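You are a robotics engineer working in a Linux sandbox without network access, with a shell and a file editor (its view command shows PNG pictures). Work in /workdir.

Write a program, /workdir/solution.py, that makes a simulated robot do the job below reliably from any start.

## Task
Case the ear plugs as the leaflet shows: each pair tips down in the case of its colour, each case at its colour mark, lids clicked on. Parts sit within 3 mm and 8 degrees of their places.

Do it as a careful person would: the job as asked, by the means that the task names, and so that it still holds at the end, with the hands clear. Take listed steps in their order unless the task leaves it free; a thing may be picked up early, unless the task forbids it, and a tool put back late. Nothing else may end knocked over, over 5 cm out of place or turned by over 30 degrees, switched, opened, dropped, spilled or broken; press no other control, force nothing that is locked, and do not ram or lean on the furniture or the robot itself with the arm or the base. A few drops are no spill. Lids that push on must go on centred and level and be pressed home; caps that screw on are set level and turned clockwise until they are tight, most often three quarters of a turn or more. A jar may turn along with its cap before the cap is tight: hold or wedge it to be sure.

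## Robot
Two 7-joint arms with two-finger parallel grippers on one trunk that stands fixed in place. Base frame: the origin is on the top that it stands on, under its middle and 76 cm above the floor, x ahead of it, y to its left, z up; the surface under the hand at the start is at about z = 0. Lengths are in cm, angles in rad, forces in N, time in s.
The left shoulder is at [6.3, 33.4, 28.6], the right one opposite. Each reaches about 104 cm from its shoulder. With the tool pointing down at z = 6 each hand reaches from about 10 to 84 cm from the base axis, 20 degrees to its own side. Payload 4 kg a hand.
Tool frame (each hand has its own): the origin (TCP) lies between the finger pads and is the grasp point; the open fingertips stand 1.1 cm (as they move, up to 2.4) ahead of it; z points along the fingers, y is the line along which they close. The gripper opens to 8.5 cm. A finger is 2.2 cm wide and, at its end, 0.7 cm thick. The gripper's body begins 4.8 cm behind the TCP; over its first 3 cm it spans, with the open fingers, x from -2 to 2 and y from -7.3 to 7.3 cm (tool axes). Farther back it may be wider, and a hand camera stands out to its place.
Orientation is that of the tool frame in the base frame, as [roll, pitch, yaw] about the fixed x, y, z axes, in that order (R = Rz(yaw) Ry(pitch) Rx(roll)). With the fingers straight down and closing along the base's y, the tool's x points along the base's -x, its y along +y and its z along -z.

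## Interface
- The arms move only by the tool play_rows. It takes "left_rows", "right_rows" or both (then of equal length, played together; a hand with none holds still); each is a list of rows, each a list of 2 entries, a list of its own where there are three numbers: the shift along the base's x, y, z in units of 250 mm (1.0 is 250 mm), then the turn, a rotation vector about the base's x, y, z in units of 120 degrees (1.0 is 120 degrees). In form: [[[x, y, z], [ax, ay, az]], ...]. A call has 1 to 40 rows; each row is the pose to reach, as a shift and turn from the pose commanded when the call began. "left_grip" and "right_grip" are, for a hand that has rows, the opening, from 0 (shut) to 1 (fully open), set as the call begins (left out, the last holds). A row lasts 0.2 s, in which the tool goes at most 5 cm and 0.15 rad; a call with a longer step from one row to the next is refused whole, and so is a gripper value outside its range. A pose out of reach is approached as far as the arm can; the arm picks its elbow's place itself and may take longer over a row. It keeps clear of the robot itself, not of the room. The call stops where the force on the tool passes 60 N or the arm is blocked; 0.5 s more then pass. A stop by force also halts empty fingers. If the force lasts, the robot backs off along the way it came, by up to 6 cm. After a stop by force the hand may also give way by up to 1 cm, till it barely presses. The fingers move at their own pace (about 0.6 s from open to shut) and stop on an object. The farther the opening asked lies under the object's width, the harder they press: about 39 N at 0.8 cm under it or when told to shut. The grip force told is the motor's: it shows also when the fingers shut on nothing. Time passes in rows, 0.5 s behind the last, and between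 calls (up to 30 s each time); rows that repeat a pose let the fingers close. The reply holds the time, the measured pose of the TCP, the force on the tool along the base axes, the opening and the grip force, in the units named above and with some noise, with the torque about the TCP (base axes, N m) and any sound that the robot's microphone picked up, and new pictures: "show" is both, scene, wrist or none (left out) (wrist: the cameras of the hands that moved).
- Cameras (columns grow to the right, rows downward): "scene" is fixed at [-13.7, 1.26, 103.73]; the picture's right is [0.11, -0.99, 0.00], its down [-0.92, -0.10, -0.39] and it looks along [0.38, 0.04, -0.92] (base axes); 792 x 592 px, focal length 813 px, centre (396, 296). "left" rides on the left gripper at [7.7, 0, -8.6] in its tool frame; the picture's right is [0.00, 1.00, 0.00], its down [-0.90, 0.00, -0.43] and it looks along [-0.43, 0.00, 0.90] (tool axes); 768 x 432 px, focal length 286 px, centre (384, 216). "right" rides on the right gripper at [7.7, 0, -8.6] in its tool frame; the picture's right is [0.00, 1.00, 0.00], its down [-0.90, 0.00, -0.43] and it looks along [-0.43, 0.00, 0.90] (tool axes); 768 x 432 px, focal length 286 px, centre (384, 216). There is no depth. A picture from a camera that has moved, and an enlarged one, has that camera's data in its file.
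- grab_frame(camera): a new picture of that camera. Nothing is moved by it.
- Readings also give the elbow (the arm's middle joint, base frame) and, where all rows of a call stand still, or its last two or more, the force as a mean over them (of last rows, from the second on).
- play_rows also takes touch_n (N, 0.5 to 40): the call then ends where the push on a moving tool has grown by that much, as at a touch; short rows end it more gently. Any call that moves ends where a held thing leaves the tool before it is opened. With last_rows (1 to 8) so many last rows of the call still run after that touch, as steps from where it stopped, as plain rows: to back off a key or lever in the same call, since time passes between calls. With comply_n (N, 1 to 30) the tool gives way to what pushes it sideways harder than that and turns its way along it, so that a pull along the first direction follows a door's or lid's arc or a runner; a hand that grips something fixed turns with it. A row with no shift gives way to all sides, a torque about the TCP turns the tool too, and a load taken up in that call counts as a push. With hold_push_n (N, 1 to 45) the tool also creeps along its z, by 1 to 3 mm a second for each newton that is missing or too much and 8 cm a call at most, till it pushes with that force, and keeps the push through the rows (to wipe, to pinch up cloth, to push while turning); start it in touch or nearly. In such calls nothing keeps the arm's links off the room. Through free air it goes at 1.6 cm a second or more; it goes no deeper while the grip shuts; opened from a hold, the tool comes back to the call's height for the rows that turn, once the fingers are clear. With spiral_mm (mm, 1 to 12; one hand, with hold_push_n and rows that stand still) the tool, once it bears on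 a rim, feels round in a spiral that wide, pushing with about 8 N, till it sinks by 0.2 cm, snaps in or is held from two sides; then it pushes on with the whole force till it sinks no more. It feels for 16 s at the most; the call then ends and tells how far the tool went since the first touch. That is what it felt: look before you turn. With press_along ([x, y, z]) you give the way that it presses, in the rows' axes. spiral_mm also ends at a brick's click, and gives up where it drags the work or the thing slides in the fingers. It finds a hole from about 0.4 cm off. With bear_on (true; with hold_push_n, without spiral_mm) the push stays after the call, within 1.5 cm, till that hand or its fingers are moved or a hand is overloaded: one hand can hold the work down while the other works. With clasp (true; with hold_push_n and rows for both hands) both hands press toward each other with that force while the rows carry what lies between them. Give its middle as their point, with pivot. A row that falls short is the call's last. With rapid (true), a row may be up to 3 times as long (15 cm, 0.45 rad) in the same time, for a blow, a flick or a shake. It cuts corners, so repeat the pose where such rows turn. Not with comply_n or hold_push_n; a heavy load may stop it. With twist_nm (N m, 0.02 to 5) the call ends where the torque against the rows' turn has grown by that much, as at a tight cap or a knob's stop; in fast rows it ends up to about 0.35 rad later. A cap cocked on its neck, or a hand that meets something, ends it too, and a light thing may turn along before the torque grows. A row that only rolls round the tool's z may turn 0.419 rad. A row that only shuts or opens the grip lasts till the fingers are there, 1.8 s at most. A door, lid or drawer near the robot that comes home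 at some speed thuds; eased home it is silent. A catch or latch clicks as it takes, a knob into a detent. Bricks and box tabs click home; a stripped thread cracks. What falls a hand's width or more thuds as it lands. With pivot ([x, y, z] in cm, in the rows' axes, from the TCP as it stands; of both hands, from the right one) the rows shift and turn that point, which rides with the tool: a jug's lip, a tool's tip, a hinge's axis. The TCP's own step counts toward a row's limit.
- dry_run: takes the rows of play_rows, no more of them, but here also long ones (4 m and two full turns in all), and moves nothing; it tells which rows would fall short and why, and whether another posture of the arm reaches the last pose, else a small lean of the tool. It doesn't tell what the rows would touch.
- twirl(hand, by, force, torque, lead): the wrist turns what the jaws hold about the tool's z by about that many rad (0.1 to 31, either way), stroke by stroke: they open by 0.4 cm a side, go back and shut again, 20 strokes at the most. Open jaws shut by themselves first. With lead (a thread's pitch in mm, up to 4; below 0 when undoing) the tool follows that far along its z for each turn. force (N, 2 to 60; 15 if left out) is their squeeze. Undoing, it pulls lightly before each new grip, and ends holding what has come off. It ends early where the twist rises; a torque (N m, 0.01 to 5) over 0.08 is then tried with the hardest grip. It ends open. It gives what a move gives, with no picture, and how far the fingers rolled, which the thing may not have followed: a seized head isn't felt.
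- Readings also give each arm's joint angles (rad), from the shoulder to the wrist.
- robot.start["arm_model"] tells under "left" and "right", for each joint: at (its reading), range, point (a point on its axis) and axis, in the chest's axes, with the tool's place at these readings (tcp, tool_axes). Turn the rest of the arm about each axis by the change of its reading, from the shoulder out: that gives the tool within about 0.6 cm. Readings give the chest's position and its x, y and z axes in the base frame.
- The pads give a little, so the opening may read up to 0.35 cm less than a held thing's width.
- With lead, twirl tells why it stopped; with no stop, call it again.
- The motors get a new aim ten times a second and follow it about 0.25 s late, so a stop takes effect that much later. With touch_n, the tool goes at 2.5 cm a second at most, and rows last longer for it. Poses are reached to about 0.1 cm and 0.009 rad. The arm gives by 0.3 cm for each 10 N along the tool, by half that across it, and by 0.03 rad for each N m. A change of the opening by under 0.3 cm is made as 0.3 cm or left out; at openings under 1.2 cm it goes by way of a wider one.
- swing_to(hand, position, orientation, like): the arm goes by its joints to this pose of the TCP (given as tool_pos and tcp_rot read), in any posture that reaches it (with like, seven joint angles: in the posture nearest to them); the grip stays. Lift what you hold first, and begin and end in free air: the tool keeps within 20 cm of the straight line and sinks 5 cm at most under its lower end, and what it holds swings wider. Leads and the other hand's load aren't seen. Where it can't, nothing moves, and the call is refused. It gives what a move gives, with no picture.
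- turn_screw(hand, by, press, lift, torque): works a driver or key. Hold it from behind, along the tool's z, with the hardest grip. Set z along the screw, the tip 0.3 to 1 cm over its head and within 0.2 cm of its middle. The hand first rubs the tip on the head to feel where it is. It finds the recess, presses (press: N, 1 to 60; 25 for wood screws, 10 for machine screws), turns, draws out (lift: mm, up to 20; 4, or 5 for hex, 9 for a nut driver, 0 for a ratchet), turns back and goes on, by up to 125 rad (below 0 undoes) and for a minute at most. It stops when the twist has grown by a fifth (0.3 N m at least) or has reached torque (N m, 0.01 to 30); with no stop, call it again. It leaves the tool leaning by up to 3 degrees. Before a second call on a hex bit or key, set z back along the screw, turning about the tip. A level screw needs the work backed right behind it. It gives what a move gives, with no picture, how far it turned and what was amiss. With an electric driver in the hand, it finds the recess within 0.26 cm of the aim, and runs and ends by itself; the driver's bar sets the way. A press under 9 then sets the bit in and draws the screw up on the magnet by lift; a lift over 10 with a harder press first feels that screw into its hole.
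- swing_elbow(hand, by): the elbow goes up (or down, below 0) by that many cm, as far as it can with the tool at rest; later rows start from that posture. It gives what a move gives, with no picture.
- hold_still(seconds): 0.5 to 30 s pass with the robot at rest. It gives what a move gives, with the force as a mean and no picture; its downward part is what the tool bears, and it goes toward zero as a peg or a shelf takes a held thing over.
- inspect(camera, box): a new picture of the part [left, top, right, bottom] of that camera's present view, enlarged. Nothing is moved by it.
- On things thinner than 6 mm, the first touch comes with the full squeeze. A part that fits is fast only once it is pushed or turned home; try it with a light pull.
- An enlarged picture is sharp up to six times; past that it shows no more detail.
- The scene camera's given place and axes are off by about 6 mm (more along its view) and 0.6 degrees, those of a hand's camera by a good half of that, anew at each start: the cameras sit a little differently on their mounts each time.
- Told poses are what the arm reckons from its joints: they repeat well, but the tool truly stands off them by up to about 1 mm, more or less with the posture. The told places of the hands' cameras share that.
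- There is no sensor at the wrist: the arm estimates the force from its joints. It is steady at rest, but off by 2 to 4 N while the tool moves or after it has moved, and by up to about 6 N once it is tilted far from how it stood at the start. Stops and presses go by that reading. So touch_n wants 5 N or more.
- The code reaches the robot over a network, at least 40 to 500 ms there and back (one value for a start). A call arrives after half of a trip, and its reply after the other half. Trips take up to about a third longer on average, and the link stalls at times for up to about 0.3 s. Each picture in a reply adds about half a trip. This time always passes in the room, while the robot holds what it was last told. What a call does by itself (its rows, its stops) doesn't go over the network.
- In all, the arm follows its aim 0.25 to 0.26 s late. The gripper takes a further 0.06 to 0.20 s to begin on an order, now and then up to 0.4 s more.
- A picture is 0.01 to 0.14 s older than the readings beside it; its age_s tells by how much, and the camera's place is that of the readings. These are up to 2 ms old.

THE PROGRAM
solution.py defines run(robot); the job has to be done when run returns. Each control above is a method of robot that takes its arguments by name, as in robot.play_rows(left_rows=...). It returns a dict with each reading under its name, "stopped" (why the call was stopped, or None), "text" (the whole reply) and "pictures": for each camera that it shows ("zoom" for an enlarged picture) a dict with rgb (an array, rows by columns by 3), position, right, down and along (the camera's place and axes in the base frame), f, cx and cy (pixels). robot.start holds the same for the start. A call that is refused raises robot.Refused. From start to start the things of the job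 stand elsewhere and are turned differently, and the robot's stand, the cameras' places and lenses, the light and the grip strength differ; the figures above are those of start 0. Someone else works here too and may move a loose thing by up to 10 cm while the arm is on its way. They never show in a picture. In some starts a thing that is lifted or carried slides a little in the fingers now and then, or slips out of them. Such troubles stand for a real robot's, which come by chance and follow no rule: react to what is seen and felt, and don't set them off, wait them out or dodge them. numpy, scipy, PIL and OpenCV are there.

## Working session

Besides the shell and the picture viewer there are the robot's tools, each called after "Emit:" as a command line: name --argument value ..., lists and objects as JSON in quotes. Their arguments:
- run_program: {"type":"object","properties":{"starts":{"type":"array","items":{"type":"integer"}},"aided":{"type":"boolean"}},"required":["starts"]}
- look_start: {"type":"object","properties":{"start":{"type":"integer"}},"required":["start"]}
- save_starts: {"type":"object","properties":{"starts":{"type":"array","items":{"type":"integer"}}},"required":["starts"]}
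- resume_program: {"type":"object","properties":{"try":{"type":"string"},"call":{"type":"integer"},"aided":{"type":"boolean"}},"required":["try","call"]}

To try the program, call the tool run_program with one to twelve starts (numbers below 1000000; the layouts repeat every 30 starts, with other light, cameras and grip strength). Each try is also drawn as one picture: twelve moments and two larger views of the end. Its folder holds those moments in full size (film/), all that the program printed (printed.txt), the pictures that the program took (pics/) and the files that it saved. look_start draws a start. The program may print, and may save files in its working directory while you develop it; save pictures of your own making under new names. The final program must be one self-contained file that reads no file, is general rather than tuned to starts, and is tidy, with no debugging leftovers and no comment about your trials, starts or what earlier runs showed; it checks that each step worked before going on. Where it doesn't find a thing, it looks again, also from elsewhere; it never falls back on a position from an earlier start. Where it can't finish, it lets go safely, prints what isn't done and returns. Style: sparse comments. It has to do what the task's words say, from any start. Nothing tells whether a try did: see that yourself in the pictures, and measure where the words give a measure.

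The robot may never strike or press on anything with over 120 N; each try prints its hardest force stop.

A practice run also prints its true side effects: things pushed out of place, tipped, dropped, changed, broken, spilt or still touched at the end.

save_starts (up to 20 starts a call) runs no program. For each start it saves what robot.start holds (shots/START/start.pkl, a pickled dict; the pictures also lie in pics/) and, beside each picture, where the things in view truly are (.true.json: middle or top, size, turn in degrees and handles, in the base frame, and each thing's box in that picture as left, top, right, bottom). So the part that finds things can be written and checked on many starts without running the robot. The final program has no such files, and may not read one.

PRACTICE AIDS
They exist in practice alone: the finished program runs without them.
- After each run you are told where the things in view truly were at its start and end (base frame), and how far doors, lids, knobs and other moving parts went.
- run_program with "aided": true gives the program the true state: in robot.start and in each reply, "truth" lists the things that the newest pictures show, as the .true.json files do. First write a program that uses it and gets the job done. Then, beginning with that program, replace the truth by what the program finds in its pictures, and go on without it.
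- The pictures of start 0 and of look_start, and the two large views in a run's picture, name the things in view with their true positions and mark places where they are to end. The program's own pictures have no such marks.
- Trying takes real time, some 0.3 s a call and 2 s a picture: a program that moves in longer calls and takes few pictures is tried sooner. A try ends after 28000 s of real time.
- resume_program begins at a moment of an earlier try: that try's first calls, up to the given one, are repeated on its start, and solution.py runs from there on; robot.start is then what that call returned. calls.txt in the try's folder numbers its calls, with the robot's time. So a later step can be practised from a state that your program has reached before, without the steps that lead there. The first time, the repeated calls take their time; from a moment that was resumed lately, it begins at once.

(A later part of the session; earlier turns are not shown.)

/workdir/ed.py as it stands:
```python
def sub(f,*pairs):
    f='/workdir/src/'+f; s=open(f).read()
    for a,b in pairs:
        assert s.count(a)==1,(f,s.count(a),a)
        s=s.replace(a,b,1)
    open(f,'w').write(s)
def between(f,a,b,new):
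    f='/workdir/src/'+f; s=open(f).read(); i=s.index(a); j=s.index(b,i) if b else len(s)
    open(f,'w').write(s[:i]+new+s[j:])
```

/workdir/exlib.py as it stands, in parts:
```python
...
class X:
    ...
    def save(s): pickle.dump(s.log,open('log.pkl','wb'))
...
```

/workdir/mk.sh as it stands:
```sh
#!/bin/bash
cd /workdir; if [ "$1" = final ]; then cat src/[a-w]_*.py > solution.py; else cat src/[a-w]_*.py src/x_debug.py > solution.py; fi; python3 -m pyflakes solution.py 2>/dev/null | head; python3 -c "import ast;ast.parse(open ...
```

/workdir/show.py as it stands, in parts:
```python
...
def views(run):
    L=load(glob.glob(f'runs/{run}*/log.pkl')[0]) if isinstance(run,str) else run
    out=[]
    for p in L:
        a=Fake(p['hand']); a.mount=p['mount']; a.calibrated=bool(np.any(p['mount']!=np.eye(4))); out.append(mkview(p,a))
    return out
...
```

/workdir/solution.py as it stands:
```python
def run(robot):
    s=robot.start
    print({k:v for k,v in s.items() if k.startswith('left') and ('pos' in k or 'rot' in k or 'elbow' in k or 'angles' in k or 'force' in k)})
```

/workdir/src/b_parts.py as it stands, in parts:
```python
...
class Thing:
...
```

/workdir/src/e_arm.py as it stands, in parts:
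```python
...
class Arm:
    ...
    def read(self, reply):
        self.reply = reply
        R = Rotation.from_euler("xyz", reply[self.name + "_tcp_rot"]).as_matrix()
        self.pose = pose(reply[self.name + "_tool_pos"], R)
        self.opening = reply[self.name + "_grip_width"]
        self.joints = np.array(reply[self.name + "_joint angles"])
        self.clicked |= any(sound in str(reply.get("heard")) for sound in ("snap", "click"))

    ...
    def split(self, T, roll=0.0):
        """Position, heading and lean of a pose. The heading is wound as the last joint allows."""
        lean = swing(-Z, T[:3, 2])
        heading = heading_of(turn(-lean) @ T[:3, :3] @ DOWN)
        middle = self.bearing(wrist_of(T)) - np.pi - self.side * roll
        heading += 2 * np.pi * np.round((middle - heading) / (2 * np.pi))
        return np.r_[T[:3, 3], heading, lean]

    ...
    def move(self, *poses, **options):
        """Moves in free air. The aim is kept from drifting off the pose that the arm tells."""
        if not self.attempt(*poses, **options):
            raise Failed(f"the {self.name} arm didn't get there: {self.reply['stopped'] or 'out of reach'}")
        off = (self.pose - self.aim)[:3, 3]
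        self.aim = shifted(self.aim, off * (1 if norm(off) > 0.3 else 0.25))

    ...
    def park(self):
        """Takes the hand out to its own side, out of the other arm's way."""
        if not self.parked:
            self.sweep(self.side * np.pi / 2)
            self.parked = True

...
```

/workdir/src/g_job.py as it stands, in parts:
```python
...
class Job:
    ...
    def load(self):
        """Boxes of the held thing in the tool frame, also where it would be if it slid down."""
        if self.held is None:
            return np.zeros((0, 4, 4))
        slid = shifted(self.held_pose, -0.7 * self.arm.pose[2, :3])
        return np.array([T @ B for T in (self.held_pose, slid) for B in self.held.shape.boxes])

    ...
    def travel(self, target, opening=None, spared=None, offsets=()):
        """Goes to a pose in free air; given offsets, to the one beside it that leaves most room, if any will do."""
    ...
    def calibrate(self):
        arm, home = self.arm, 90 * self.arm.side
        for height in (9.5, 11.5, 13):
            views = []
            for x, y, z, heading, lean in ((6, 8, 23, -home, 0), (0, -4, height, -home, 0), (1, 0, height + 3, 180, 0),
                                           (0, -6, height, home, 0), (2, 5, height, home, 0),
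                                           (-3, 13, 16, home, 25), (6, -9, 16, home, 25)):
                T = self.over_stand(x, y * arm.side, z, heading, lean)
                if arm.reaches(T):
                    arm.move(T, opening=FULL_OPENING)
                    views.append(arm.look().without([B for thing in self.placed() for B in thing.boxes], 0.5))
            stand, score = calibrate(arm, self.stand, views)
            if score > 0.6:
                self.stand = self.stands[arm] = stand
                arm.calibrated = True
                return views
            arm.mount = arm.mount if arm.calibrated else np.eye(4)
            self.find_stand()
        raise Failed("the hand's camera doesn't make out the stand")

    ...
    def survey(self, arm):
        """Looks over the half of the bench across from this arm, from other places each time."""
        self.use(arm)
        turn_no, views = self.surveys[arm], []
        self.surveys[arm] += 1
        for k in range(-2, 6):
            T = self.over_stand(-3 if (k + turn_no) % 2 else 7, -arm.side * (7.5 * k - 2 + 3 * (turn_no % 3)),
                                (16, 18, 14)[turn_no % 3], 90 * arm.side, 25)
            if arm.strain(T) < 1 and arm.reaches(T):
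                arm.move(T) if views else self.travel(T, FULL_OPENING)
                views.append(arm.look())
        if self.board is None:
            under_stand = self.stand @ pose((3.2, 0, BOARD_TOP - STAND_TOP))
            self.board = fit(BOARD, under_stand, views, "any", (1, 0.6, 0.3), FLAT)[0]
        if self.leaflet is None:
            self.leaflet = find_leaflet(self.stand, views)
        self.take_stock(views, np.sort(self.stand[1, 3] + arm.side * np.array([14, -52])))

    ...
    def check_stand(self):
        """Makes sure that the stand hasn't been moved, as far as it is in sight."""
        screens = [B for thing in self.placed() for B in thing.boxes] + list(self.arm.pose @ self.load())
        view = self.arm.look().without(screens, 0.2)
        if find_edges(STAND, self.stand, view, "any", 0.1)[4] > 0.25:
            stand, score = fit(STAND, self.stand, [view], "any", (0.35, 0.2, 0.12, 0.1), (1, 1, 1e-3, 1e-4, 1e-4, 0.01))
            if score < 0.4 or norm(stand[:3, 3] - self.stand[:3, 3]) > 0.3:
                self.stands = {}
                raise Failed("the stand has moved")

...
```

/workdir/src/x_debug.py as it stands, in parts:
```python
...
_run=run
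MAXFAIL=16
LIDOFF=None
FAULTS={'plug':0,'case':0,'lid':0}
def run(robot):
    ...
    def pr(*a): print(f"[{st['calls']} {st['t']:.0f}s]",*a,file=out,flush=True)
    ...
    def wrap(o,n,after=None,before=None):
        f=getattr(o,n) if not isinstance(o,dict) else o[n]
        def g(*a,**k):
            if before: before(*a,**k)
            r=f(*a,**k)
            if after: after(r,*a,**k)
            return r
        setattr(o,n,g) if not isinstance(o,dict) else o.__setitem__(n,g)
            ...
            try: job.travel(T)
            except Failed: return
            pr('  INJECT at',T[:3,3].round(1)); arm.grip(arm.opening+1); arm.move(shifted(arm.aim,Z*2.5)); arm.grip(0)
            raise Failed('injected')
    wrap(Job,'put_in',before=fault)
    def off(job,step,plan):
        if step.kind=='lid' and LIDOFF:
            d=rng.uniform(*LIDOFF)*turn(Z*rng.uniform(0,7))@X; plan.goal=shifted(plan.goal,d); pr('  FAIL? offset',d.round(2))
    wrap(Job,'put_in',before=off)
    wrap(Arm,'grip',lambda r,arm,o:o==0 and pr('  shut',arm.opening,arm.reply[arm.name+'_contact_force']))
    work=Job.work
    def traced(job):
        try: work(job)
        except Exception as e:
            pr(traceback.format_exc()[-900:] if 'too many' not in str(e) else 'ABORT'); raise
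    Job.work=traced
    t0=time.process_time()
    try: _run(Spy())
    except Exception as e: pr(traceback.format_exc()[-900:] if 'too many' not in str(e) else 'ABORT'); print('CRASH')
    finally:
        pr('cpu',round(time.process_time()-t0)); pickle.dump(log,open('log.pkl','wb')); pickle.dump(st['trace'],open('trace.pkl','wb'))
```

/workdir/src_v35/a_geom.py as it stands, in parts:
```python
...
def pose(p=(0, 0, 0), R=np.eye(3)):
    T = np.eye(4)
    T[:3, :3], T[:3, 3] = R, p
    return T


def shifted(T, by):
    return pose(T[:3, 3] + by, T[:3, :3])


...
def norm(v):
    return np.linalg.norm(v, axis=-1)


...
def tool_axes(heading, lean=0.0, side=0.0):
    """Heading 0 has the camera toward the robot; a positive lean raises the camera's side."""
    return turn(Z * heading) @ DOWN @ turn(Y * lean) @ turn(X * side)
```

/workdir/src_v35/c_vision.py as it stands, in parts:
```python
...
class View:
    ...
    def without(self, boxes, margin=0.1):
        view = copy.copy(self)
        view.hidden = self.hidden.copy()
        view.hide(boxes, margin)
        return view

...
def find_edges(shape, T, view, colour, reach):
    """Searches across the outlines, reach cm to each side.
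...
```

Emit:
resume_program --try "055_start344" --call 354

```text
start 344: the program ran to its end; ended at 374 s after 0 calls; force stops 0; side effects: none; picture: runs/057_start344/film.png
truly, at the start (base frame, cm): sample case middle [21.9, 30.3, 2.1], turned -150.0 degrees; sample ear plug middle [22.1, -28.7, 2.4], turned -57.0 degrees; sample ear plug middle [35.2, -16.5, 2.4], turned -14.0 degrees; sample case middle [34.9, 21.7, 2.1], turned -12.0 degrees; sample ear plug middle [21.8, -16.8, 2.4], turned -78.0 degrees; sample ear plug middle [30.1, -36.6, 0.6], turned 4.0 degrees; sample case middle [32.8, 31.6, 2.1], turned 165.0 degrees; sample ear plug middle [19.9, -33.9, 1.5], turned -31.0 degrees; sample ear plug middle [32.7, -23.2, 2.6], turned -90.0 degrees; sample case middle [19.8, 21.2, 1.9], turned -170.0 degrees; sample ear plug middle [22.6, -19.8, 1.5], turned -94.0 degrees; sample ear plug middle [29.0, -27.4, 2.4], turned -47.0 degrees; sample case lid middle [40.3, 13.2, 2.1], turned -86.0 degrees; sample case lid middle [40.3, 4.4, 2.1], turned -96.0 degrees; sample case lid middle [40.3, -4.4, 2.1], turned -87.0 degrees; sample case lid middle [41.7, -14.4, 2.1], turned 136.0 degrees
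truly, at the end (base frame, cm): sample case middle [30.5, 9.3, 3.5], turned -90.0 degrees; sample ear plug middle [30.5, 10.4, 4.4], turned -50.0 degrees; sample ear plug middle [30.5, 8.2, 4.4], turned -114.0 degrees; sample case middle [30.5, 3.1, 3.5], turned -90.0 degrees; sample ear plug middle [30.5, 4.2, 4.4], turned -77.0 degrees; sample ear plug middle [32.5, -35.9, 0.6], turned 86.0 degrees; sample case middle [30.5, -3.1, 3.5], turned 90.0 degrees; sample ear plug middle [19.9, -33.9, 1.5], turned -31.0 degrees; sample ear plug middle [32.7, -23.2, 2.6], turned -90.0 degrees; sample case middle [30.5, -9.3, 3.5], turned -90.0 degrees; sample ear plug middle [22.6, -19.7, 1.5], turned -94.0 degrees; sample ear plug middle [29.0, -27.4, 2.4], turned -47.0 degrees; sample case lid middle [40.3, 13.2, 2.1], turned -86.0 degrees; sample case lid middle [40.3, 4.4, 2.1], turned -96.0 degrees; sample case lid middle [40.3, -4.4, 2.1], turned -87.0 degrees; sample case lid middle [41.7, -14.4, 2.1], turned 136.0 degrees
{'left_tool_pos': [32.53, -36.32, 2.77], 'left_tcp_rot': [-3.129, 0.243, 1.653], 'left_contact_force': [1.4, -0.8, 2.6], 'left_grasp_force': 0.2, 'left_joint angles': [1.379, 1.199, 0.627, 0.852, -0.785, 1.047, -2.473], 'left_elbow': [14.21, -5.5, 43.49]}
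```

```bash
cd /workdir && cat src/[a-w]_*.py > solution.py; cat >> solution.py <<'E'

def run(robot):
    job=Job(robot); R,L=job.arms
    L.park()
    T=lambda y,z: pose((29.3,y,z),tool_axes(-np.pi))
    R.move(T(-15.2,20),opening=0); R.move(T(-15.2,4.2),step=2); R.move(T(-10,4.2),step=.5); R.move(T(-11,4.2),T(-11,20)); R.park()
E
```

```text
(no output)
```

Emit:
run_program --starts '[0]' --aided true

```text
start 0: the program ran to its end; ended at 32 s after 10 calls; force stops 0; side effects: none; picture: runs/058_start0/film.png
truly, at the start (base frame, cm): sample case middle [19.0, 29.6, 1.8], turned -142.0 degrees; sample ear plug middle [26.3, -27.4, 2.6], turned -90.0 degrees; sample ear plug middle [32.7, -19.0, 2.6], turned -90.0 degrees; sample case middle [30.8, 19.5, 2.1], turned 38.0 degrees; sample ear plug middle [22.7, -20.3, 2.4], turned -78.0 degrees; sample ear plug middle [36.2, -31.6, 2.4], turned 18.0 degrees; sample case middle [34.5, 26.9, 2.1], turned -121.0 degrees; sample ear plug middle [19.3, -29.1, 1.5], turned 32.0 degrees; sample ear plug middle [29.3, -25.9, 2.4], turned -53.0 degrees; sample case middle [21.5, 18.4, 2.1], turned 134.0 degrees; sample ear plug middle [21.5, -25.0, 2.4], turned -26.0 degrees; sample ear plug middle [32.7, -27.4, 2.6], turned -90.0 degrees; sample case lid middle [40.3, 13.2, 2.1], turned -86.0 degrees; sample case lid middle [39.3, 6.5, 2.1], turned 19.0 degrees; sample case lid middle [40.3, -4.4, 2.1], turned -87.0 degrees; sample case lid middle [44.4, -15.8, 2.1], turned -146.0 degrees
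truly, at the end (base frame, cm): sample case middle [19.0, 29.6, 1.8], turned -141.0 degrees; sample ear plug middle [26.3, -27.4, 2.6], turned -90.0 degrees; sample ear plug middle [32.7, -19.0, 2.6], turned -90.0 degrees; sample case middle [30.8, 20.0, 2.1], turned 34.0 degrees; sample ear plug middle [22.7, -20.3, 2.4], turned -78.0 degrees; sample ear plug middle [36.2, -31.6, 2.4], turned 18.0 degrees; sample case middle [34.5, 26.9, 2.1], turned -121.0 degrees; sample ear plug middle [19.3, -29.1, 1.5], turned 32.0 degrees; sample ear plug middle [29.3, -25.9, 2.4], turned -53.0 degrees; sample case middle [21.5, 18.4, 2.1], turned 134.0 degrees; sample ear plug middle [21.5, -25.0, 2.4], turned -26.0 degrees; sample ear plug middle [32.7, -27.4, 2.6], turned -90.0 degrees; sample case lid middle [40.3, 13.2, 2.1], turned -86.0 degrees; sample case lid middle [39.3, 6.5, 2.1], turned 19.0 degrees; sample case lid middle [40.3, -4.4, 2.1], turned -87.0 degrees; sample case lid middle [44.4, -15.8, 2.1], turned -146.0 degrees
```

View /workdir/runs/058_start0/film.png

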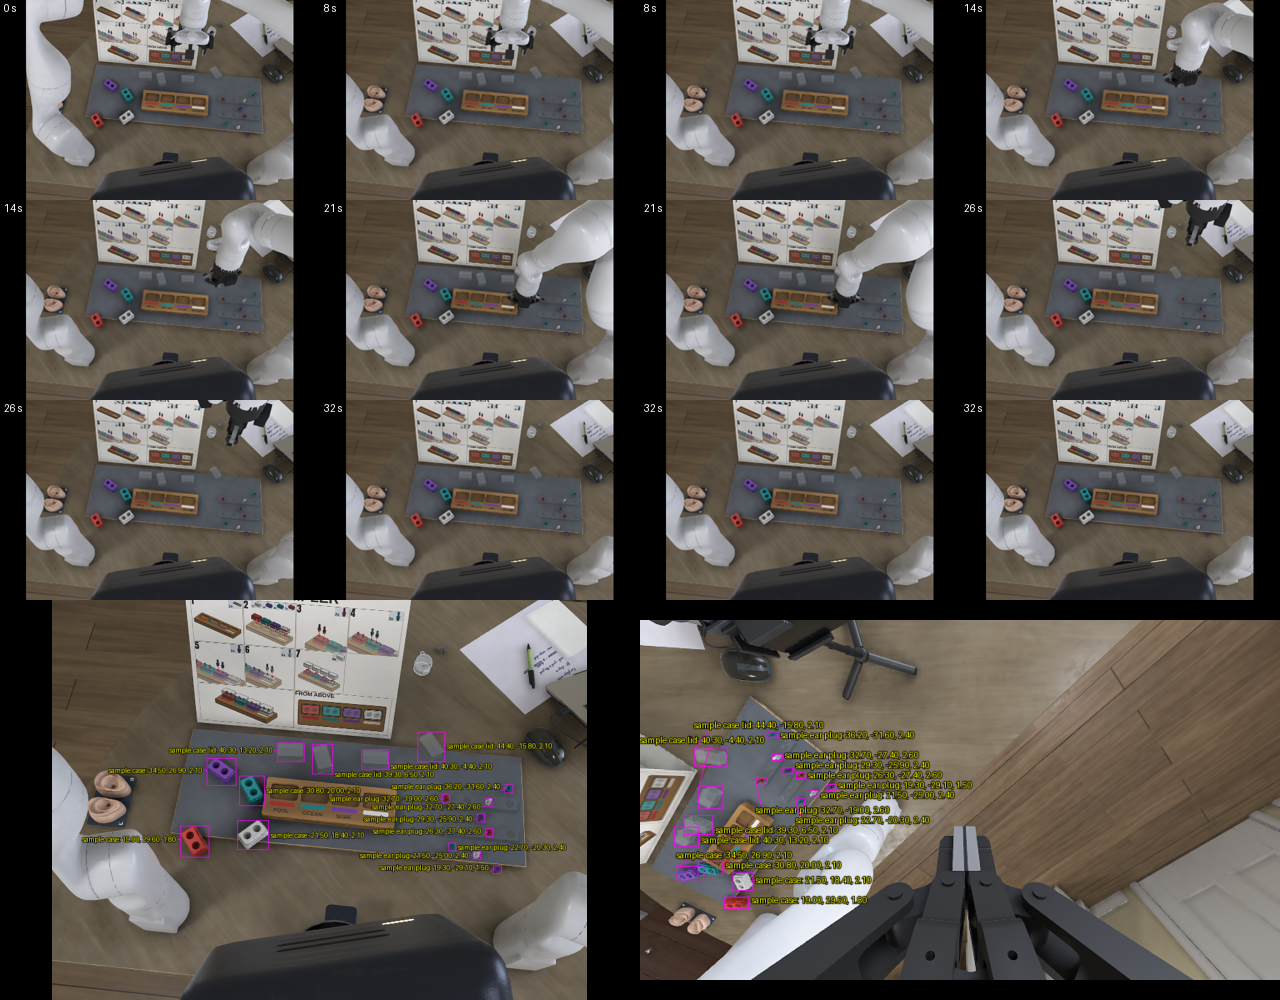

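```bash
cd /workdir && cat dbg.py | head -40; cat show.py | head -30; ls -la runs/05[34]*/log.pkl runs/04[5-7]*/log.pkl | awk '{print $5/1e6, $9}' | tr '\n' ' '
```

```text
from show import *
import collections
class R0: pass
def blank():
    r=R0(); r.start=pickle.load(open('shots/0/start.pkl','rb')); return Job(r)
def state(V,k):
    j=blank(); p=V[k].p; j.stand=p['stand']; j.list_steps(V[1:7]); j.board=p.get('board'); j.leaflet=p.get('leaflet')
    for s in j.steps: s.done=any(s.kind==a and norm((j.stand@s.place-T)[:3,3])<.5 for a,b,T in p['placed'])
    j.loose=[Thing(*t) for t in p.get('loose',[])]; return j
def why(j,th,goals,arms=None):
    ob=j.obstacles(th); c=collections.Counter(); arms=arms or j.arms
    for g in grasps(th):
        pick=th.pose@g.twist@g.pose; o=goals(g)
        if not o: c['nogoal']+=1; continue
        if min(max(a.strain(pick),a.strain(backed_off(pick,7))) for a in arms)>=1: c['strain']+=1; continue
        if crowding(pick,g.width,g.width+.8,ob)==np.inf:
            B=np.concatenate([backed_off(pick,b)@gripper(g.width+.8) for b in(0,1.5,3.5,7)]); r=gaps(B,ob); k=np.argmin(r)
            c['pick%d/%d'%(k,np.argmin(gaps(ob[k],B))%18)]+=1; continue
        ok=[goal for goal,e in o if crowding(goal@g.pose,g.width,g.width+1,ob)<np.inf]
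        if not ok:
            c['place']+=1; continue
        if not any(max(a.strain(pick),a.strain(goal@g.pose))<1 for a in arms for goal in ok): c['strain2']+=1; continue
        c['ok']+=1
    print(th.name,th.centre.round(1),round(np.degrees(th.tilt)),dict(c.most_common()))
def crop(v,things,c,k=3,r=150):
    k=k if v.p['f']<400 else 1
    u=v.project([c])[0].astype(int); im=draw(v,[(t.shape,t.pose) for t in things],False,k)
    im=cv2.copyMakeBorder(im,r+400,r+400,r+400,r+400,0); return im[u[1]*k+400:u[1]*k+400+2*r,u[0]*k+400:u[0]*k+400+2*r]
from lib import *
def views(run):
    L=load(glob.glob(f'runs/{run}*/log.pkl')[0]) if isinstance(run,str) else run
    out=[]
    for p in L:
        a=Fake(p['hand']); a.mount=p['mount']; a.calibrated=bool(np.any(p['mount']!=np.eye(4))); out.append(mkview(p,a))
    return out
def grid(ims,cols,name):
    h,w=ims[0].shape[:2]; ims=[cv2.resize(i,(w,h)) for i in ims]
    while len(ims)%cols: ims.append(ims[0]*0)
    cv2.imwrite(f'v/{name}.png',np.vstack([np.hstack(ims[i:i+cols]) for i in range(0,len(ims),cols)]))
129.298 runs/045_start23/log.pkl 103.131 runs/045_start24/log.pkl 79.298 runs/045_start25/log.pkl 78.6773 runs/045_start26/log.pkl 79.6955 runs/046_start23/log.pkl 88.3573 runs/046_start24/log.pkl 101.909 runs/046_start27/log.pkl 59.4858 runs/046_start28/log.pkl 257.949 runs/046_start29/log.pkl 206.941 runs/047_start170/log.pkl 96.9594 runs/047_start172/log.pkl 63.1677 runs/047_start175/log.pkl 160.68 runs/047_start178/log.pkl 80.7624 runs/047_start59/log.pkl 52.4013 runs/053_start201/log.pkl 49.3361 runs/053_start202/log.pkl 54.5955 runs/053_start931/log.pkl 68.0307 runs/054_start908/log.pkl 57.7658 runs/054_start910/log.pkl 48.6051 runs/054_start924/log.pkl 49.8819 runs/054_start933/log.pkl 63.9526 runs/054_start938/log.pkl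 
```

```bash
cd /workdir && cat > t30.py <<'E'
from show import *
from multiprocessing import Pool
np.set_printoptions(precision=2,suppress=True)
PL=(1,1,1e-3,1e-4,1e-4,0.01); RE=(0.35,0.2,0.12,0.1)
def check(S,v):
    fits=[fit(STAND,shifted(S,Y*dy),[v],'any',RE,PL) for dy in (0,0.6,-0.6,1.2,-1.2)]
    T,sc=max(fits,key=lambda f:f[1]-0.05*(f is not fits[0]))
    return T,sc,fits
def one(f):
    L=load(f); out=[]; bo=[]; sv=[]
    for k,p in enumerate(L):
        if p['name']=='check_stand':
            v=views([p])[0]; S=p['stand']
            scr=[B for t in p['placed'] for B in Thing(*t).boxes]
            if p['held']:
                kind,c,H=p['held']; slid=shifted(H,-0.7*p['tool'][2,:3]); scr+=[p['tool']@T@B for T in (H,slid) for B in SHAPES[kind].boxes]
            v=v.without(scr,0.2)
            if find_edges(STAND,S,v,'any',.1)[4]>.25:
                r=[]
                for d in (0,0.45,-0.7,1.0,-1.5):
                    S2=shifted(S,Y*d); T,sc,fits=check(S2,v); r.append((norm((T-S2)[:3,3]),sc,norm((fits[0][0]-S2)[:3,3]),fits[0][1]))
                out.append((f[5:18],k,r))
        if p['name']=='survey': sv.append(p)
        elif sv:
            B=sv[-1]['board']
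            if B is not None:
                T=fit(BOARD,B,views(sv),'any',(1,.6,.3),FLAT)[0]; T2=fit(BOARD,shifted(B,np.r_[.3,.7,0]),views(sv),'any',(1,.6,.3),FLAT)[0]
                bo.append(np.r_[(T-B)[:2,3],(T2-B)[:2,3]])
            sv=[]
    return out,bo
if __name__=='__main__':
    R=Pool(4).map(one,sorted(glob.glob('runs/05[34]*/log.pkl')+glob.glob('runs/046_start2[3478]/log.pkl')+glob.glob('runs/047_start17[25]/log.pkl')))
    O=[o for r in R for o in r[0]]; A=np.array([o[2] for o in O])
    new=(A[...,0]>.3)|(A[...,1]<.4); old=(A[...,2]>.3)|(A[...,3]<.4)
    print(len(O),'alarm new',new.mean(0),'old',old.mean(0))
    for o,n in zip(O,new):
        if n[0]: print(o[0],o[1],np.array(o[2][0]))
    B=np.array([b for r in R for b in r[1]]); print(len(B),abs(B).max(0),abs(B).mean(0))
E
timeout 550 python3 t30.py
```

```text
221 alarm new [0.   0.99 0.99 1.   0.96] old [0.   0.3  0.12 0.01 0.21]
44 [0.27 0.3  0.27 0.51] [0.06 0.09 0.06 0.19]
```

```bash
cd /workdir && python3 - <<'E'
from ed import *
sub('g_job.py',
('''            stand, score = fit(STAND, self.stand, [view], "any", (0.35, 0.2, 0.12, 0.1), (1, 1, 1e-3, 1e-4, 1e-4, 0.01))
''','''            fits = [fit(STAND, shifted(self.stand, Y * y), [view], "any", (0.35, 0.2, 0.12, 0.1),
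                        (1, 1, 1e-3, 1e-4, 1e-4, 0.01)) for y in (0, 0.6, -0.6, 1.2, -1.2)]
            stand, score = max(fits, key=lambda found: found[1] + 0.05 * (found is fits[0]))
'''),
('''            if score > 0.6:
                self.stand = self.stands[arm] = stand
''','''            if score > 0.6:
                if norm(stand[:3, 3] - self.stand[:3, 3]) > 0.4:  # the board and its load may have moved along
                    self.stands = {}
                    for thing in self.loose:
                        thing.score = min(thing.score, 0.45)
                self.stand = self.stands[arm] = stand
'''),
('''        if self.board is None:
            under_stand = self.stand @ pose((3.2, 0, BOARD_TOP - STAND_TOP))
            self.board = fit(BOARD, under_stand, views, "any", (1, 0.6, 0.3), FLAT)[0]
''','''        board = self.stand @ pose((3.2, 0, BOARD_TOP - STAND_TOP)) if self.board is None else self.board
        self.board = fit(BOARD, board, views, "any", (1, 0.6, 0.3), FLAT)[0]
'''))
E
python3 - <<'E'
from PIL import Image, ImageDraw
import glob,json
d='/workdir/runs/055_start377/pics/'
fs=sorted(glob.glob(d+'*.png'))
print(' '.join(f.split('/')[-1][:-4] for f in fs if 380<int(f.split('/')[-1][:3])<640))
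E
```

```text
381_zoom 382_left 389_zoom 398_zoom 400_zoom 410_zoom 428_right 431_right 436_right 440_right 443_right 447_right 450_right 459_zoom 461_zoom 475_zoom 476_right 482_zoom 491_zoom 493_zoom 502_zoom 503_right 509_zoom 517_right 520_right 524_right 528_right 531_right 535_right 538_right 542_zoom 547_right 550_right 554_right 558_right 561_right 565_right 568_right 571_zoom 584_zoom 586_zoom 595_zoom 596_right 603_zoom 608_right 611_right 615_right 619_right 622_right 627_right 630_right 639_zoom
```

```bash
cd /workdir && python3 - <<'E'
from PIL import Image, ImageDraw
d='runs/055_start377/pics/'
ns=['491_zoom','493_zoom','502_zoom','503_right','509_zoom','542_zoom','571_zoom','584_zoom','603_zoom']
im=Image.new('RGB',(3*576,3*324))
for k,n in enumerate(ns):
    p=Image.open(d+n+'.png').resize((576,324)); ImageDraw.Draw(p).text((3,3),n,fill='yellow'); im.paste(p,(576*(k%3),324*(k//3)))
im.save('v/a.png')
E
```

```text
(no output)
```

View /workdir/v/a.png

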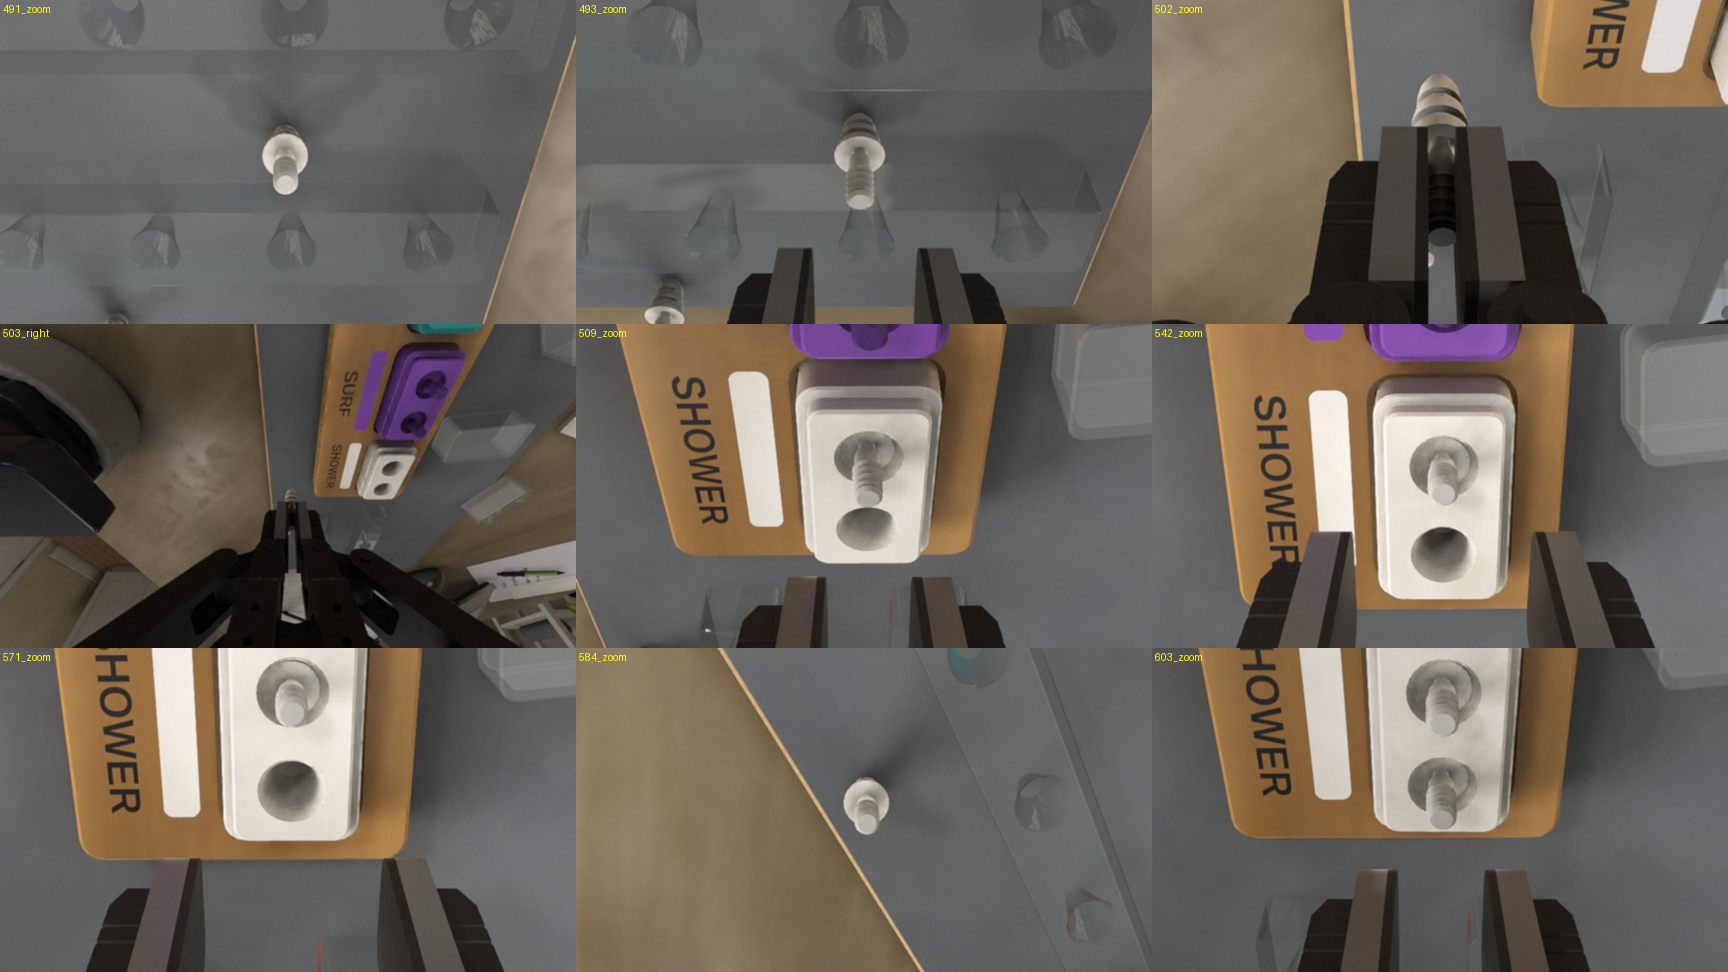

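```bash
cd /workdir && python3 - <<'E'
s=open('src/x_debug.py').read()
s=s.replace("    wrap(Job,'put_in',before=off)\n","""    wrap(Job,'put_in',before=off)
    def nudge(job,step):
        if NUDGE and (step.kind,step.case) in(('plug','teal'),('lid','purple')) and not st.get('n'+step.kind):
            st['n'+step.kind]=1; arm=job.arm; onboard=step.kind=='plug'
            y,z=(35,2.75) if onboard else (13.1,4.2)
            if onboard and arm.side>0: job.use(job.arms[0]); arm=job.arm
            T=lambda d,z: pose(job.stand[:3,3]*(1,1,0)+(3.2*onboard,y+d,z),tool_axes(rad(90)))
            try:
                job.travel(T(2.2,z+6),0); arm.move(T(2.2,z),step=1.5); arm.move(T(1.1-NUDGE,z),step=.3); arm.move(T(2,z),T(2,z+8)); pr('  FAIL? nudged',onboard)
            except Failed as e: pr('  FAIL? no nudge',e)
    wrap(Job,'carry_out',before=nudge)
""").replace("MAXFAIL=16\n","MAXFAIL=16\nNUDGE=0.8\n")
open('src/x_debug.py','w').write(s)
E
./mk.sh
```

```text
1778 solution.py
```

Emit:
run_program --starts '[900,903,907]' --aided true

```text
start 900: the program ran to its end; ended at 1133 s after 810 calls; force stops 0; side effects: none; picture: runs/059_start900/film.png
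truly, at the start (base frame, cm): sample case middle [19.0, 29.6, 1.8], turned -142.0 degrees; sample ear plug middle [26.3, -27.4, 2.6], turned -90.0 degrees; sample ear plug middle [32.7, -19.0, 2.6], turned -90.0 degrees; sample case middle [30.8, 19.5, 2.1], turned 38.0 degrees; sample ear plug middle [22.7, -20.3, 2.4], turned -78.0 degrees; sample ear plug middle [36.2, -31.6, 2.4], turned 18.0 degrees; sample case middle [34.5, 26.9, 2.1], turned -121.0 degrees; sample ear plug middle [19.3, -29.1, 1.5], turned 32.0 degrees; sample ear plug middle [29.3, -25.9, 2.4], turned -53.0 degrees; sample case middle [21.5, 18.4, 2.1], turned 134.0 degrees; sample ear plug middle [21.5, -25.0, 2.4], turned -26.0 degrees; sample ear plug middle [32.7, -27.4, 2.6], turned -90.0 degrees; sample case lid middle [40.3, 13.2, 2.1], turned -86.0 degrees; sample case lid middle [39.3, 6.5, 2.1], turned 19.0 degrees; sample case lid middle [40.3, -4.4, 2.1], turned -87.0 degrees; sample case lid middle [44.4, -15.8, 2.1], turned -146.0 degrees
truly, at the end (base frame, cm): sample case middle [30.4, 8.8, 3.5], turned -90.0 degrees; sample ear plug middle [30.5, 9.9, 4.4], turned -63.0 degrees; sample case middle [30.5, 2.6, 3.5], turned 90.0 degrees; sample ear plug middle [30.4, 1.4, 4.4], turned -167.0 degrees; sample ear plug middle [30.4, 3.7, 4.4], turned 18.0 degrees; sample case middle [30.4, -3.6, 3.5], turned -90.0 degrees; sample ear plug middle [30.4, -2.5, 4.4], turned 45.0 degrees; sample ear plug middle [30.5, -4.8, 4.4], turned -106.0 degrees; sample case middle [30.4, -9.8, 3.5], turned 90.0 degrees; sample ear plug middle [30.5, -8.7, 4.4], turned -24.0 degrees; sample ear plug middle [30.5, -11.0, 4.4], turned -94.0 degrees; sample case lid middle [30.4, -3.6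, 5.4], turned -90.0 degrees; sample case lid middle [30.5, -9.8, 5.4], turned 90.0 degrees; sample case lid middle [30.4, 8.8, 5.3], turned -90.0 degrees; sample case lid middle [30.5, 2.6, 5.3], turned -90.0 degrees; mobile phone middle [25.3, -65.4, 32.4], turned -112.0 degrees
purple plug: the right arm didn't get there: stopped in row 8 (right hand): the held thing left the tool; the commanded pose is now the measured one
purple lid: the stand has moved
All done.

start 903: the program ran to its end; ended at 1117 s after 887 calls; force stops 0; side effects: none; picture: runs/059_start903/film.png
truly, at the start (base frame, cm): sample case middle [29.3, 23.0, 2.1], turned 116.0 degrees; sample ear plug middle [21.3, -31.5, 2.4], turned -5.0 degrees; sample ear plug middle [32.7, -24.0, 2.6], turned -90.0 degrees; sample case middle [34.7, 14.5, 2.1], turned -98.0 degrees; sample ear plug middle [22.5, -25.3, 2.4], turned 54.0 degrees; sample ear plug middle [37.8, -41.1, 1.5], turned -176.0 degrees; sample case middle [35.1, 23.8, 2.1], turned -94.0 degrees; sample ear plug middle [30.4, -38.4, 2.4], turned 115.0 degrees; sample ear plug middle [32.7, -28.2, 2.6], turned -90.0 degrees; sample case middle [18.9, 13.3, 1.7], turned -103.0 degrees; sample ear plug middle [26.3, -28.2, 2.6], turned -90.0 degrees; sample ear plug middle [36.6, -30.7, 2.4], turned 17.0 degrees; sample case lid middle [41.0, 10.5, 2.1], turned 100.0 degrees; sample case lid middle [41.0, 1.3, 2.1], turned 87.0 degrees; sample case lid middle [40.3, -9.4, 2.1], turned -87.0 degrees; sample case lid middle [43.2, -17.1, 2.1], turned 152.0 degrees
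truly, at the end (base frame, cm): sample case middle [30.4, 3.6, 3.5], turned 90.0 degrees; sample case middle [30.4, -2.6, 3.5], turned -90.0 degrees; sample case middle [30.5, -8.8, 3.5], turned -89.0 degrees; sample ear plug middle [30.4, -10.0, 4.4], turned -165.0 degrees; sample ear plug middle [30.4, -7.7, 4.4], turned -99.0 degrees; sample case middle [30.5, -15.0, 3.5], turned -90.0 degrees; sample ear plug middle [30.5, -16.1, 4.4], turned -14.0 degrees; sample ear plug middle [30.5, -13.8, 4.4], turned 10.0 degrees; sample case lid middle [30.5, -8.8, 5.3], turned 91.0 degrees; sample case lid middle [30.4, -2.6, 5.3], turned 90.0 degrees; sample case lid middle [30.4, 3.6, 5.4], turned -90.0 degrees; sample case lid middle [30.5, -15.0, 5.3], turned 90.0 degrees; table tripod middle [30.1, -62.7, 18.2], turned -90.0 degrees
truly, parts that move: right mouse button slides from 0 (shut) to 1 (open) mm: -0 at the start, -0 to -0 on the way, -0 at the end
teal plug: the right arm didn't get there: stopped in row 9 (right hand): the held thing left the tool; the commanded pose is now the measured one
teal plug: the teal plug can't be got at
purple lid: the stand has moved
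All done.

start 907: the program ran to its end; ended at 1129 s after 774 calls; force stops 0; side effects: none; picture: runs/059_start907/film.png
truly, at the start (base frame, cm): sample case middle [28.6, 24.9, 2.1], turned 58.0 degrees; sample ear plug middle [26.3, -32.4, 2.6], turned -90.0 degrees; sample ear plug middle [32.7, -24.0, 2.6], turned -90.0 degrees; sample case middle [34.7, 14.5, 2.1], turned -98.0 degrees; sample ear plug middle [23.6, -21.1, 2.4], turned 26.0 degrees; sample ear plug middle [35.0, -35.6, 2.4], turned 20.0 degrees; sample case middle [35.8, 25.6, 2.1], turned -164.0 degrees; sample ear plug middle [18.9, -37.6, 0.6], turned 125.0 degrees; sample ear plug middle [32.7, -28.2, 2.6], turned -90.0 degrees; sample case middle [21.9, 18.5, 2.1], turned 73.0 degrees; sample ear plug middle [21.3, -26.0, 2.4], turned -52.0 degrees; sample ear plug middle [32.7, -32.4, 2.6], turned -90.0 degrees; sample case lid middle [40.7, 3.9, 2.1], turned 136.0 degrees; sample case lid middle [40.3, -3.1, 2.1], turned -23.0 degrees; sample case lid middle [39.7, -10.8, 2.1], turned 49.0 degrees; sample case lid middle [44.9, -18.0, 2.0], turned -8.0 degrees
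truly, at the end (base frame, cm): sample case middle [30.5, 3.7, 3.5], turned 90.0 degrees; sample ear plug middle [30.5, 2.5, 4.4], turned -89.0 degrees; sample ear plug middle [30.5, 4.8, 4.4], turned -93.0 degrees; sample case middle [30.4, -2.6, 3.5], turned -90.0 degrees; sample ear plug middle [30.4, -1.5, 4.4], turned -56.0 degrees; sample ear plug middle [30.4, -3.8, 4.4], turned -67.0 degrees; sample case middle [30.5, -8.7, 3.5], turned -90.0 degrees; sample ear plug middle [30.5, -9.9, 4.4], turned 125.0 degrees; sample ear plug middle [30.5, -7.6, 4.4], turned -99.0 degrees; sample case middle [30.4, -14.9, 3.5], turned 90.0 degrees; sample ear plug middle [30.4, -13.8, 4.4], turned -9.0 degrees; sample ear plug middle [30.4, -16.0, 4.4], turned -88.0 degrees; sample case lid middle [30.5, 3.7, 5.4], turned 90.0 degrees; sample case lid middle [30.4, -2.6, 5.4], turned -90.0 degrees; sample case lid middle [30.5, -8.7, 5.3], turned 90.0 degrees; sample case lid middle [30.4, -14.9, 5.3], turned -90.0 degrees
red lid: the clear lid isn't where it was
purple lid: the stand has moved
All done.
```

```bash
cd /workdir && python3 sm.py 059 | cut -c1-200; awk '/== teal plug/,/== purple plug/' runs/059_start903/out.txt | grep -v "dry_run" | cut -c1-170 | head -50
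```

```text
## 059_start900 [810 1133s] cpu 95
 302 red plug: FAIL? no nudge there is no free way
 375 purple plug: .  [[1.1, -0.4, -0.7]] ['stopped in row 8 (right hand): the held thing left the tool
 375 purple plug: FAIL the right arm didn't get there: stopped in row 8 (right hand): the held thing left the tool
 438 purple plug: plan left ASIDE cost 3.0 open 2.7 at [ 26.3 -18.8 3.1] head -254>-270 lean 0>0
 460 purple plug: plan left direct cost 5.5 open 2.0 at [29.5 18.1 1.6] head -270>-270 lean 53>40
 470 purple plug: . swing_elbow [] ['left hand out of reach, approached as far as the arm can: row 1']
 632 teal lid: FAIL? nudged False
 651 purple lid: FAIL the stand has moved w 3.19
## 059_start903 [887 1117s] cpu 125
 80 red case: stand [ 0.01 -0.99] 0.53
 104 teal case: held teal case [22.84 -1.86 6.61] tilt 0 sc 0.86 | err [0.04 0.04 0.01] ttilt 0 dyaw 0.2 moved [ 0.09 -0. -0.45] w 3.21
 311 red plug: FAIL? nudged True
 340 teal plug: sits True [ 0.02 -0.1 ] teal plug [30.49 -0.71 4.4 ] tilt 0 sc 0.90 | err [-0.01 0.29 0. ] ttilt 0 dyaw 0.0
 357 teal plug: .  [[-0.4, 1.2, -1.4]] ['stopped in row 9 (right hand): the held thing left the tool
 357 teal plug: FAIL the right arm didn't get there: stopped in row 9 (right hand): the held thing left the tool
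 392 teal plug: plan left ASIDE cost 2.5 open 2.8 at [ 24. -17.2 2.1] head -181>-180 lean 3>3
 407 teal plug: held teal plug [33.43 15.96 6.07] tilt 39 sc 0.78 | err [ 0.13 -0.04 0.07] ttilt 36 dyaw 0.0 moved [-0. -0.02 0.29] w 0.99
 424 teal plug: seen teal plug [33.89 16.18 0.6 ] tilt 80 sc 0.70 | err [-0.21 0.28 -0.9 ] ttilt 79 dyaw 0.0
 424 teal plug: replan
 424 teal plug: FAIL the teal plug can't be got at w 1.95
 460 teal plug: seen purple plug [ 33.18 -29.17 0.92] tilt 0 sc 0.61 | err [ 0.48 -0.67 -1.68] ttilt 0 dyaw 0.0
 463 teal plug: plan right direct cost 4.4 open 2.0 at [34. 16. 1.5] head -1>-225 lean 30>50
 491 teal plug: sits True [ 0.12 -0.41] teal plug [30.49 -3.01 4.4 ] tilt 0 sc 0.88 | err [0.09 0.29 0. ] ttilt 0 dyaw 0.0
 519 purple plug: sits True [-0.02 -0.14] purple plug [30.51 -6.91 4.4 ] tilt 0 sc 0.79 | err [0.11 0.29 0. ] ttilt 0 dyaw 0.0
 544 purple plug: sits True [-0.01 -0.18] purple plug [30.51 -9.21 4.4 ] tilt 0 sc 0.83 | err [0.01 0.29 0. ] ttilt 0 dyaw 0.0
 570 white plug: sits True [ 0.02 -0.17] white plug [ 30.52 -13.11 4.4 ] tilt 0 sc 0.82 | err [0.02 0.29 0. ] ttilt 0 dyaw 0.0
 595 white plug: sits True [ 0.04 -0.11] white plug [ 30.53 -15.41 4.4 ] tilt 0 sc 0.83 | err [0.03 0.29 0. ] ttilt 0 dyaw 0.0
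 687 teal lid: FAIL? nudged False
 705 purple lid: held clear lid [22.72 -8.41 7.44] tilt 1 sc 0.93 | err [-0.08 -0.01 0.04] ttilt 0 dyaw 0.5 moved [-0.04 -0. -1.37] w 3.21
 706 purple lid: FAIL the stand has moved w 3.21
## 059_start907 [774 1129s] cpu 99
 311 red plug: FAIL? nudged True
 342 teal plug: sits True [ 0. -0.21] teal plug [30.45 -0.74 4.41] tilt 0 sc 0.97 | err [-0.05 0.26 0.01] ttilt 0 dyaw 0.0
 370 teal plug: sits True [ 0. -0.29] teal plug [30.45 -3.04 4.41] tilt 0 sc 0.97 | err [-0.05 0.26 0.01] ttilt 0 dyaw 0.0
 395 purple plug: sits True [-0.05 -0.27] purple plug [30.44 -6.94 4.41] tilt 0 sc 0.85 | err [0.04 0.26 0.01] ttilt 0 dyaw 0.0
 398 purple plug: plan right ASIDE cost 4.9 open 2.7 at [ 19. -37.7 0.6] head -160>-180 lean 30>30
 415 purple plug: held purple plug [29.51 15.94 5. ] tilt 80 sc 0.21 | err [ 0.01 -0.06 -0.1 ] ttilt 85 dyaw 0.0 moved [ 0. -0.02 -0.03] w 1.01
 431 purple plug: replan
 434 purple plug: plan right direct cost 4.1 open 2.0 at [29.6 16. 1.5] head -16>-45 lean 30>50
 455 purple plug: held purple plug [22.73 -9.2 8.88] tilt 0 sc 0.72 | err [-0.07 0. 0.38] ttilt 1 dyaw 0.0 moved [0.01 0.01 0.46] w 0.5
 462 purple plug: sits True [-0.08 -0.1 ] purple plug [30.44 -9.24 4.41] tilt 0 sc 0.94 | err [0.04 0.26 0.01] ttilt 0 dyaw 0.0
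 489 white plug: sits True [-0.06 -0.2 ] white plug [ 30.44 -13.14 4.41] tilt 0 sc 0.74 | err [0.04 0.26 0.01] ttilt 0 dyaw 0.0
 508 white plug: held white plug [ 22.74 -15.43 8.31] tilt 0 sc 0.25 | err [-0.06 0.07 0.11] ttilt 0 dyaw 0.0 moved [ 0. -0. 0.15] w 0.5
 551 red lid: seen clear lid [40.58 3.67 2.18] tilt 0 sc 0.53 | err [ 2.28 -3.73 0.08] ttilt 0 dyaw -1.8
 551 red lid: FAIL the clear lid isn't where it was w 4.72
 646 teal lid: FAIL? nudged False
 667 purple lid: FAIL the stand has moved w 3.2
 670 purple lid: held clear lid [29.34 15.62 5.31] tilt 0 sc 0.99 | err [-0.06 0.02 0.11] ttilt 0 dyaw -0.2 moved [-0.05 0. -0.28] w 3.2
 723 purple lid: held clear lid [22.73 -8.77 8.55] tilt 0 sc 0.93 | err [-0.07 -0.07 0.05] ttilt 0 dyaw -0.4 moved [-0.01 0. -0.31] w 3.2
[311 371s] == teal plug
[314 371s]   plan right direct cost 1.6 open 2.0 at [ 37.9 -41.    1.5] head -90>-90 lean 10>10
[323 395s]   seen teal plug [ 37.88 -40.97   1.5 ] tilt 0 sc 0.94 | err [ 0.08  0.13 -0.  ] ttilt 0 dyaw 0.0
[327 400s]   shut 0.51 [0.0, 1.6, -2.3]
[333 407s]   held teal plug [22.81 -0.7   8.24] tilt 0 sc 0.51 | err [ 0.01  0.1  -0.06] ttilt 1 dyaw 0.0 moved [0.03 0.   0.  ] w 0.51
[334 407s]   stand unseen 0.67
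[337 413s]   lower short -0.01 off [-0.   -0.06] stand [29.3  -4.96]
[337 413s]   home True -0.01 off [-0.   -0.06]
[340 415s]   sits True [ 0.02 -0.1 ] teal plug [30.49 -0.71  4.4 ] tilt 0 sc 0.90 | err [-0.01  0.29  0.  ] ttilt 0 dyaw 0.0
[340 415s] == teal plug
[343 415s]   plan right direct cost 1.8 open 2.0 at [ 22.6 -25.3   2.4] head -165>-270 lean 20>20
[349 431s]   seen teal plug [ 22.6  -25.52   2.4 ] tilt 0 sc 0.91 | err [ 0.1   0.08 -0.  ] ttilt 0 dyaw 0.0
[353 436s]   shut 0.51 [-0.1, 3.6, -0.3]
[357 440s]     . play_rows [[-0.4, 1.2, -1.4]] ['stopped in row 9 (right hand): the held thing left the tool; the commanded pose is now the measured one']
[357 440s]   FAIL the right arm didn't get there: stopped in row 9 (right hand): the held thing left the tool; the commanded pose is now the measured one w 0.0
[389 485s]   seen clear lid [40.95 10.28  2.1 ] tilt 0 sc 0.87 | err [ 0.05 -0.02 -0.  ] ttilt 0 dyaw 0.2
[389 485s] stock pp0.98 wp0.89 pp0.86 tp0.83 wp0.82 cl0.81 cl0.81 cl0.78 cl0.65 leaflet [17.2 13.7]
[392 485s]   plan left ASIDE cost 2.5 open 2.8 at [ 24.  -17.2   2.1] head -181>-180 lean 3>3
[399 504s]   seen teal plug [ 23.94 -17.09   2.05] tilt 43 sc 0.93 | err [ 0.04  0.01 -0.15] ttilt 42 dyaw 0.0
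[403 511s]   shut 0.99 [-0.7, -0.7, -1.4]
[407 517s]   held teal plug [33.43 15.96  6.07] tilt 39 sc 0.78 | err [ 0.13 -0.04  0.07] ttilt 36 dyaw 0.0 moved [-0.   -0.02  0.29] w 0.99
[410 522s]   lower short 0.09 off [ 0.05 -0.03] stand [29.34 -4.92]
[415 525s]   plan left direct cost 2.0 open 2.0 at [33.4 16.   2.2] head -346>-270 lean 30>10
[424 539s]   seen teal plug [33.89 16.18  0.6 ] tilt 80 sc 0.70 | err [-0.21  0.28 -0.9 ] ttilt 79 dyaw 0.0
[424 539s]   replan
[424 539s]   FAIL the teal plug can't be got at w 1.95
[460 603s]   seen purple plug [ 33.18 -29.17   0.92] tilt 0 sc 0.61 | err [ 0.48 -0.67 -1.68] ttilt 0 dyaw 0.0
[460 603s] stock pp0.98 wp0.89 pp0.86 wp0.82 cl0.73 cl0.71 tp0.70 cl0.66 cl0.61 leaflet [17.3 13.8]
[463 603s]   plan right direct cost 4.4 open 2.0 at [34.  16.   1.5] head -1>-225 lean 30>50
[471 620s]   seen teal plug [33.95 15.98  1.5 ] tilt 80 sc 0.86 | err [-0.15  0.08 -0.  ] ttilt 79 dyaw 0.0
[475 625s]   shut 0.51 [0.0, 2.5, -1.5]
[484 639s]   held teal plug [22.84 -2.99  8.46] tilt 0 sc 0.61 | err [ 0.04  0.01 -0.04] ttilt 1 dyaw 0.0 moved [0.   0.   0.07] w 0.48
[485 639s]   stand unseen 0.14
[488 645s]   lower short 0.11 off [ 0.04 -0.05] stand [29.3  -4.96]
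[488 645s]   home True 0.11 off [ 0.04 -0.05]
[491 648s]   sits True [ 0.12 -0.41] teal plug [30.49 -3.01  4.4 ] tilt 0 sc 0.88 | err [0.09 0.29 0.  ] ttilt 0 dyaw 0.0
[491 648s] == purple plug
```

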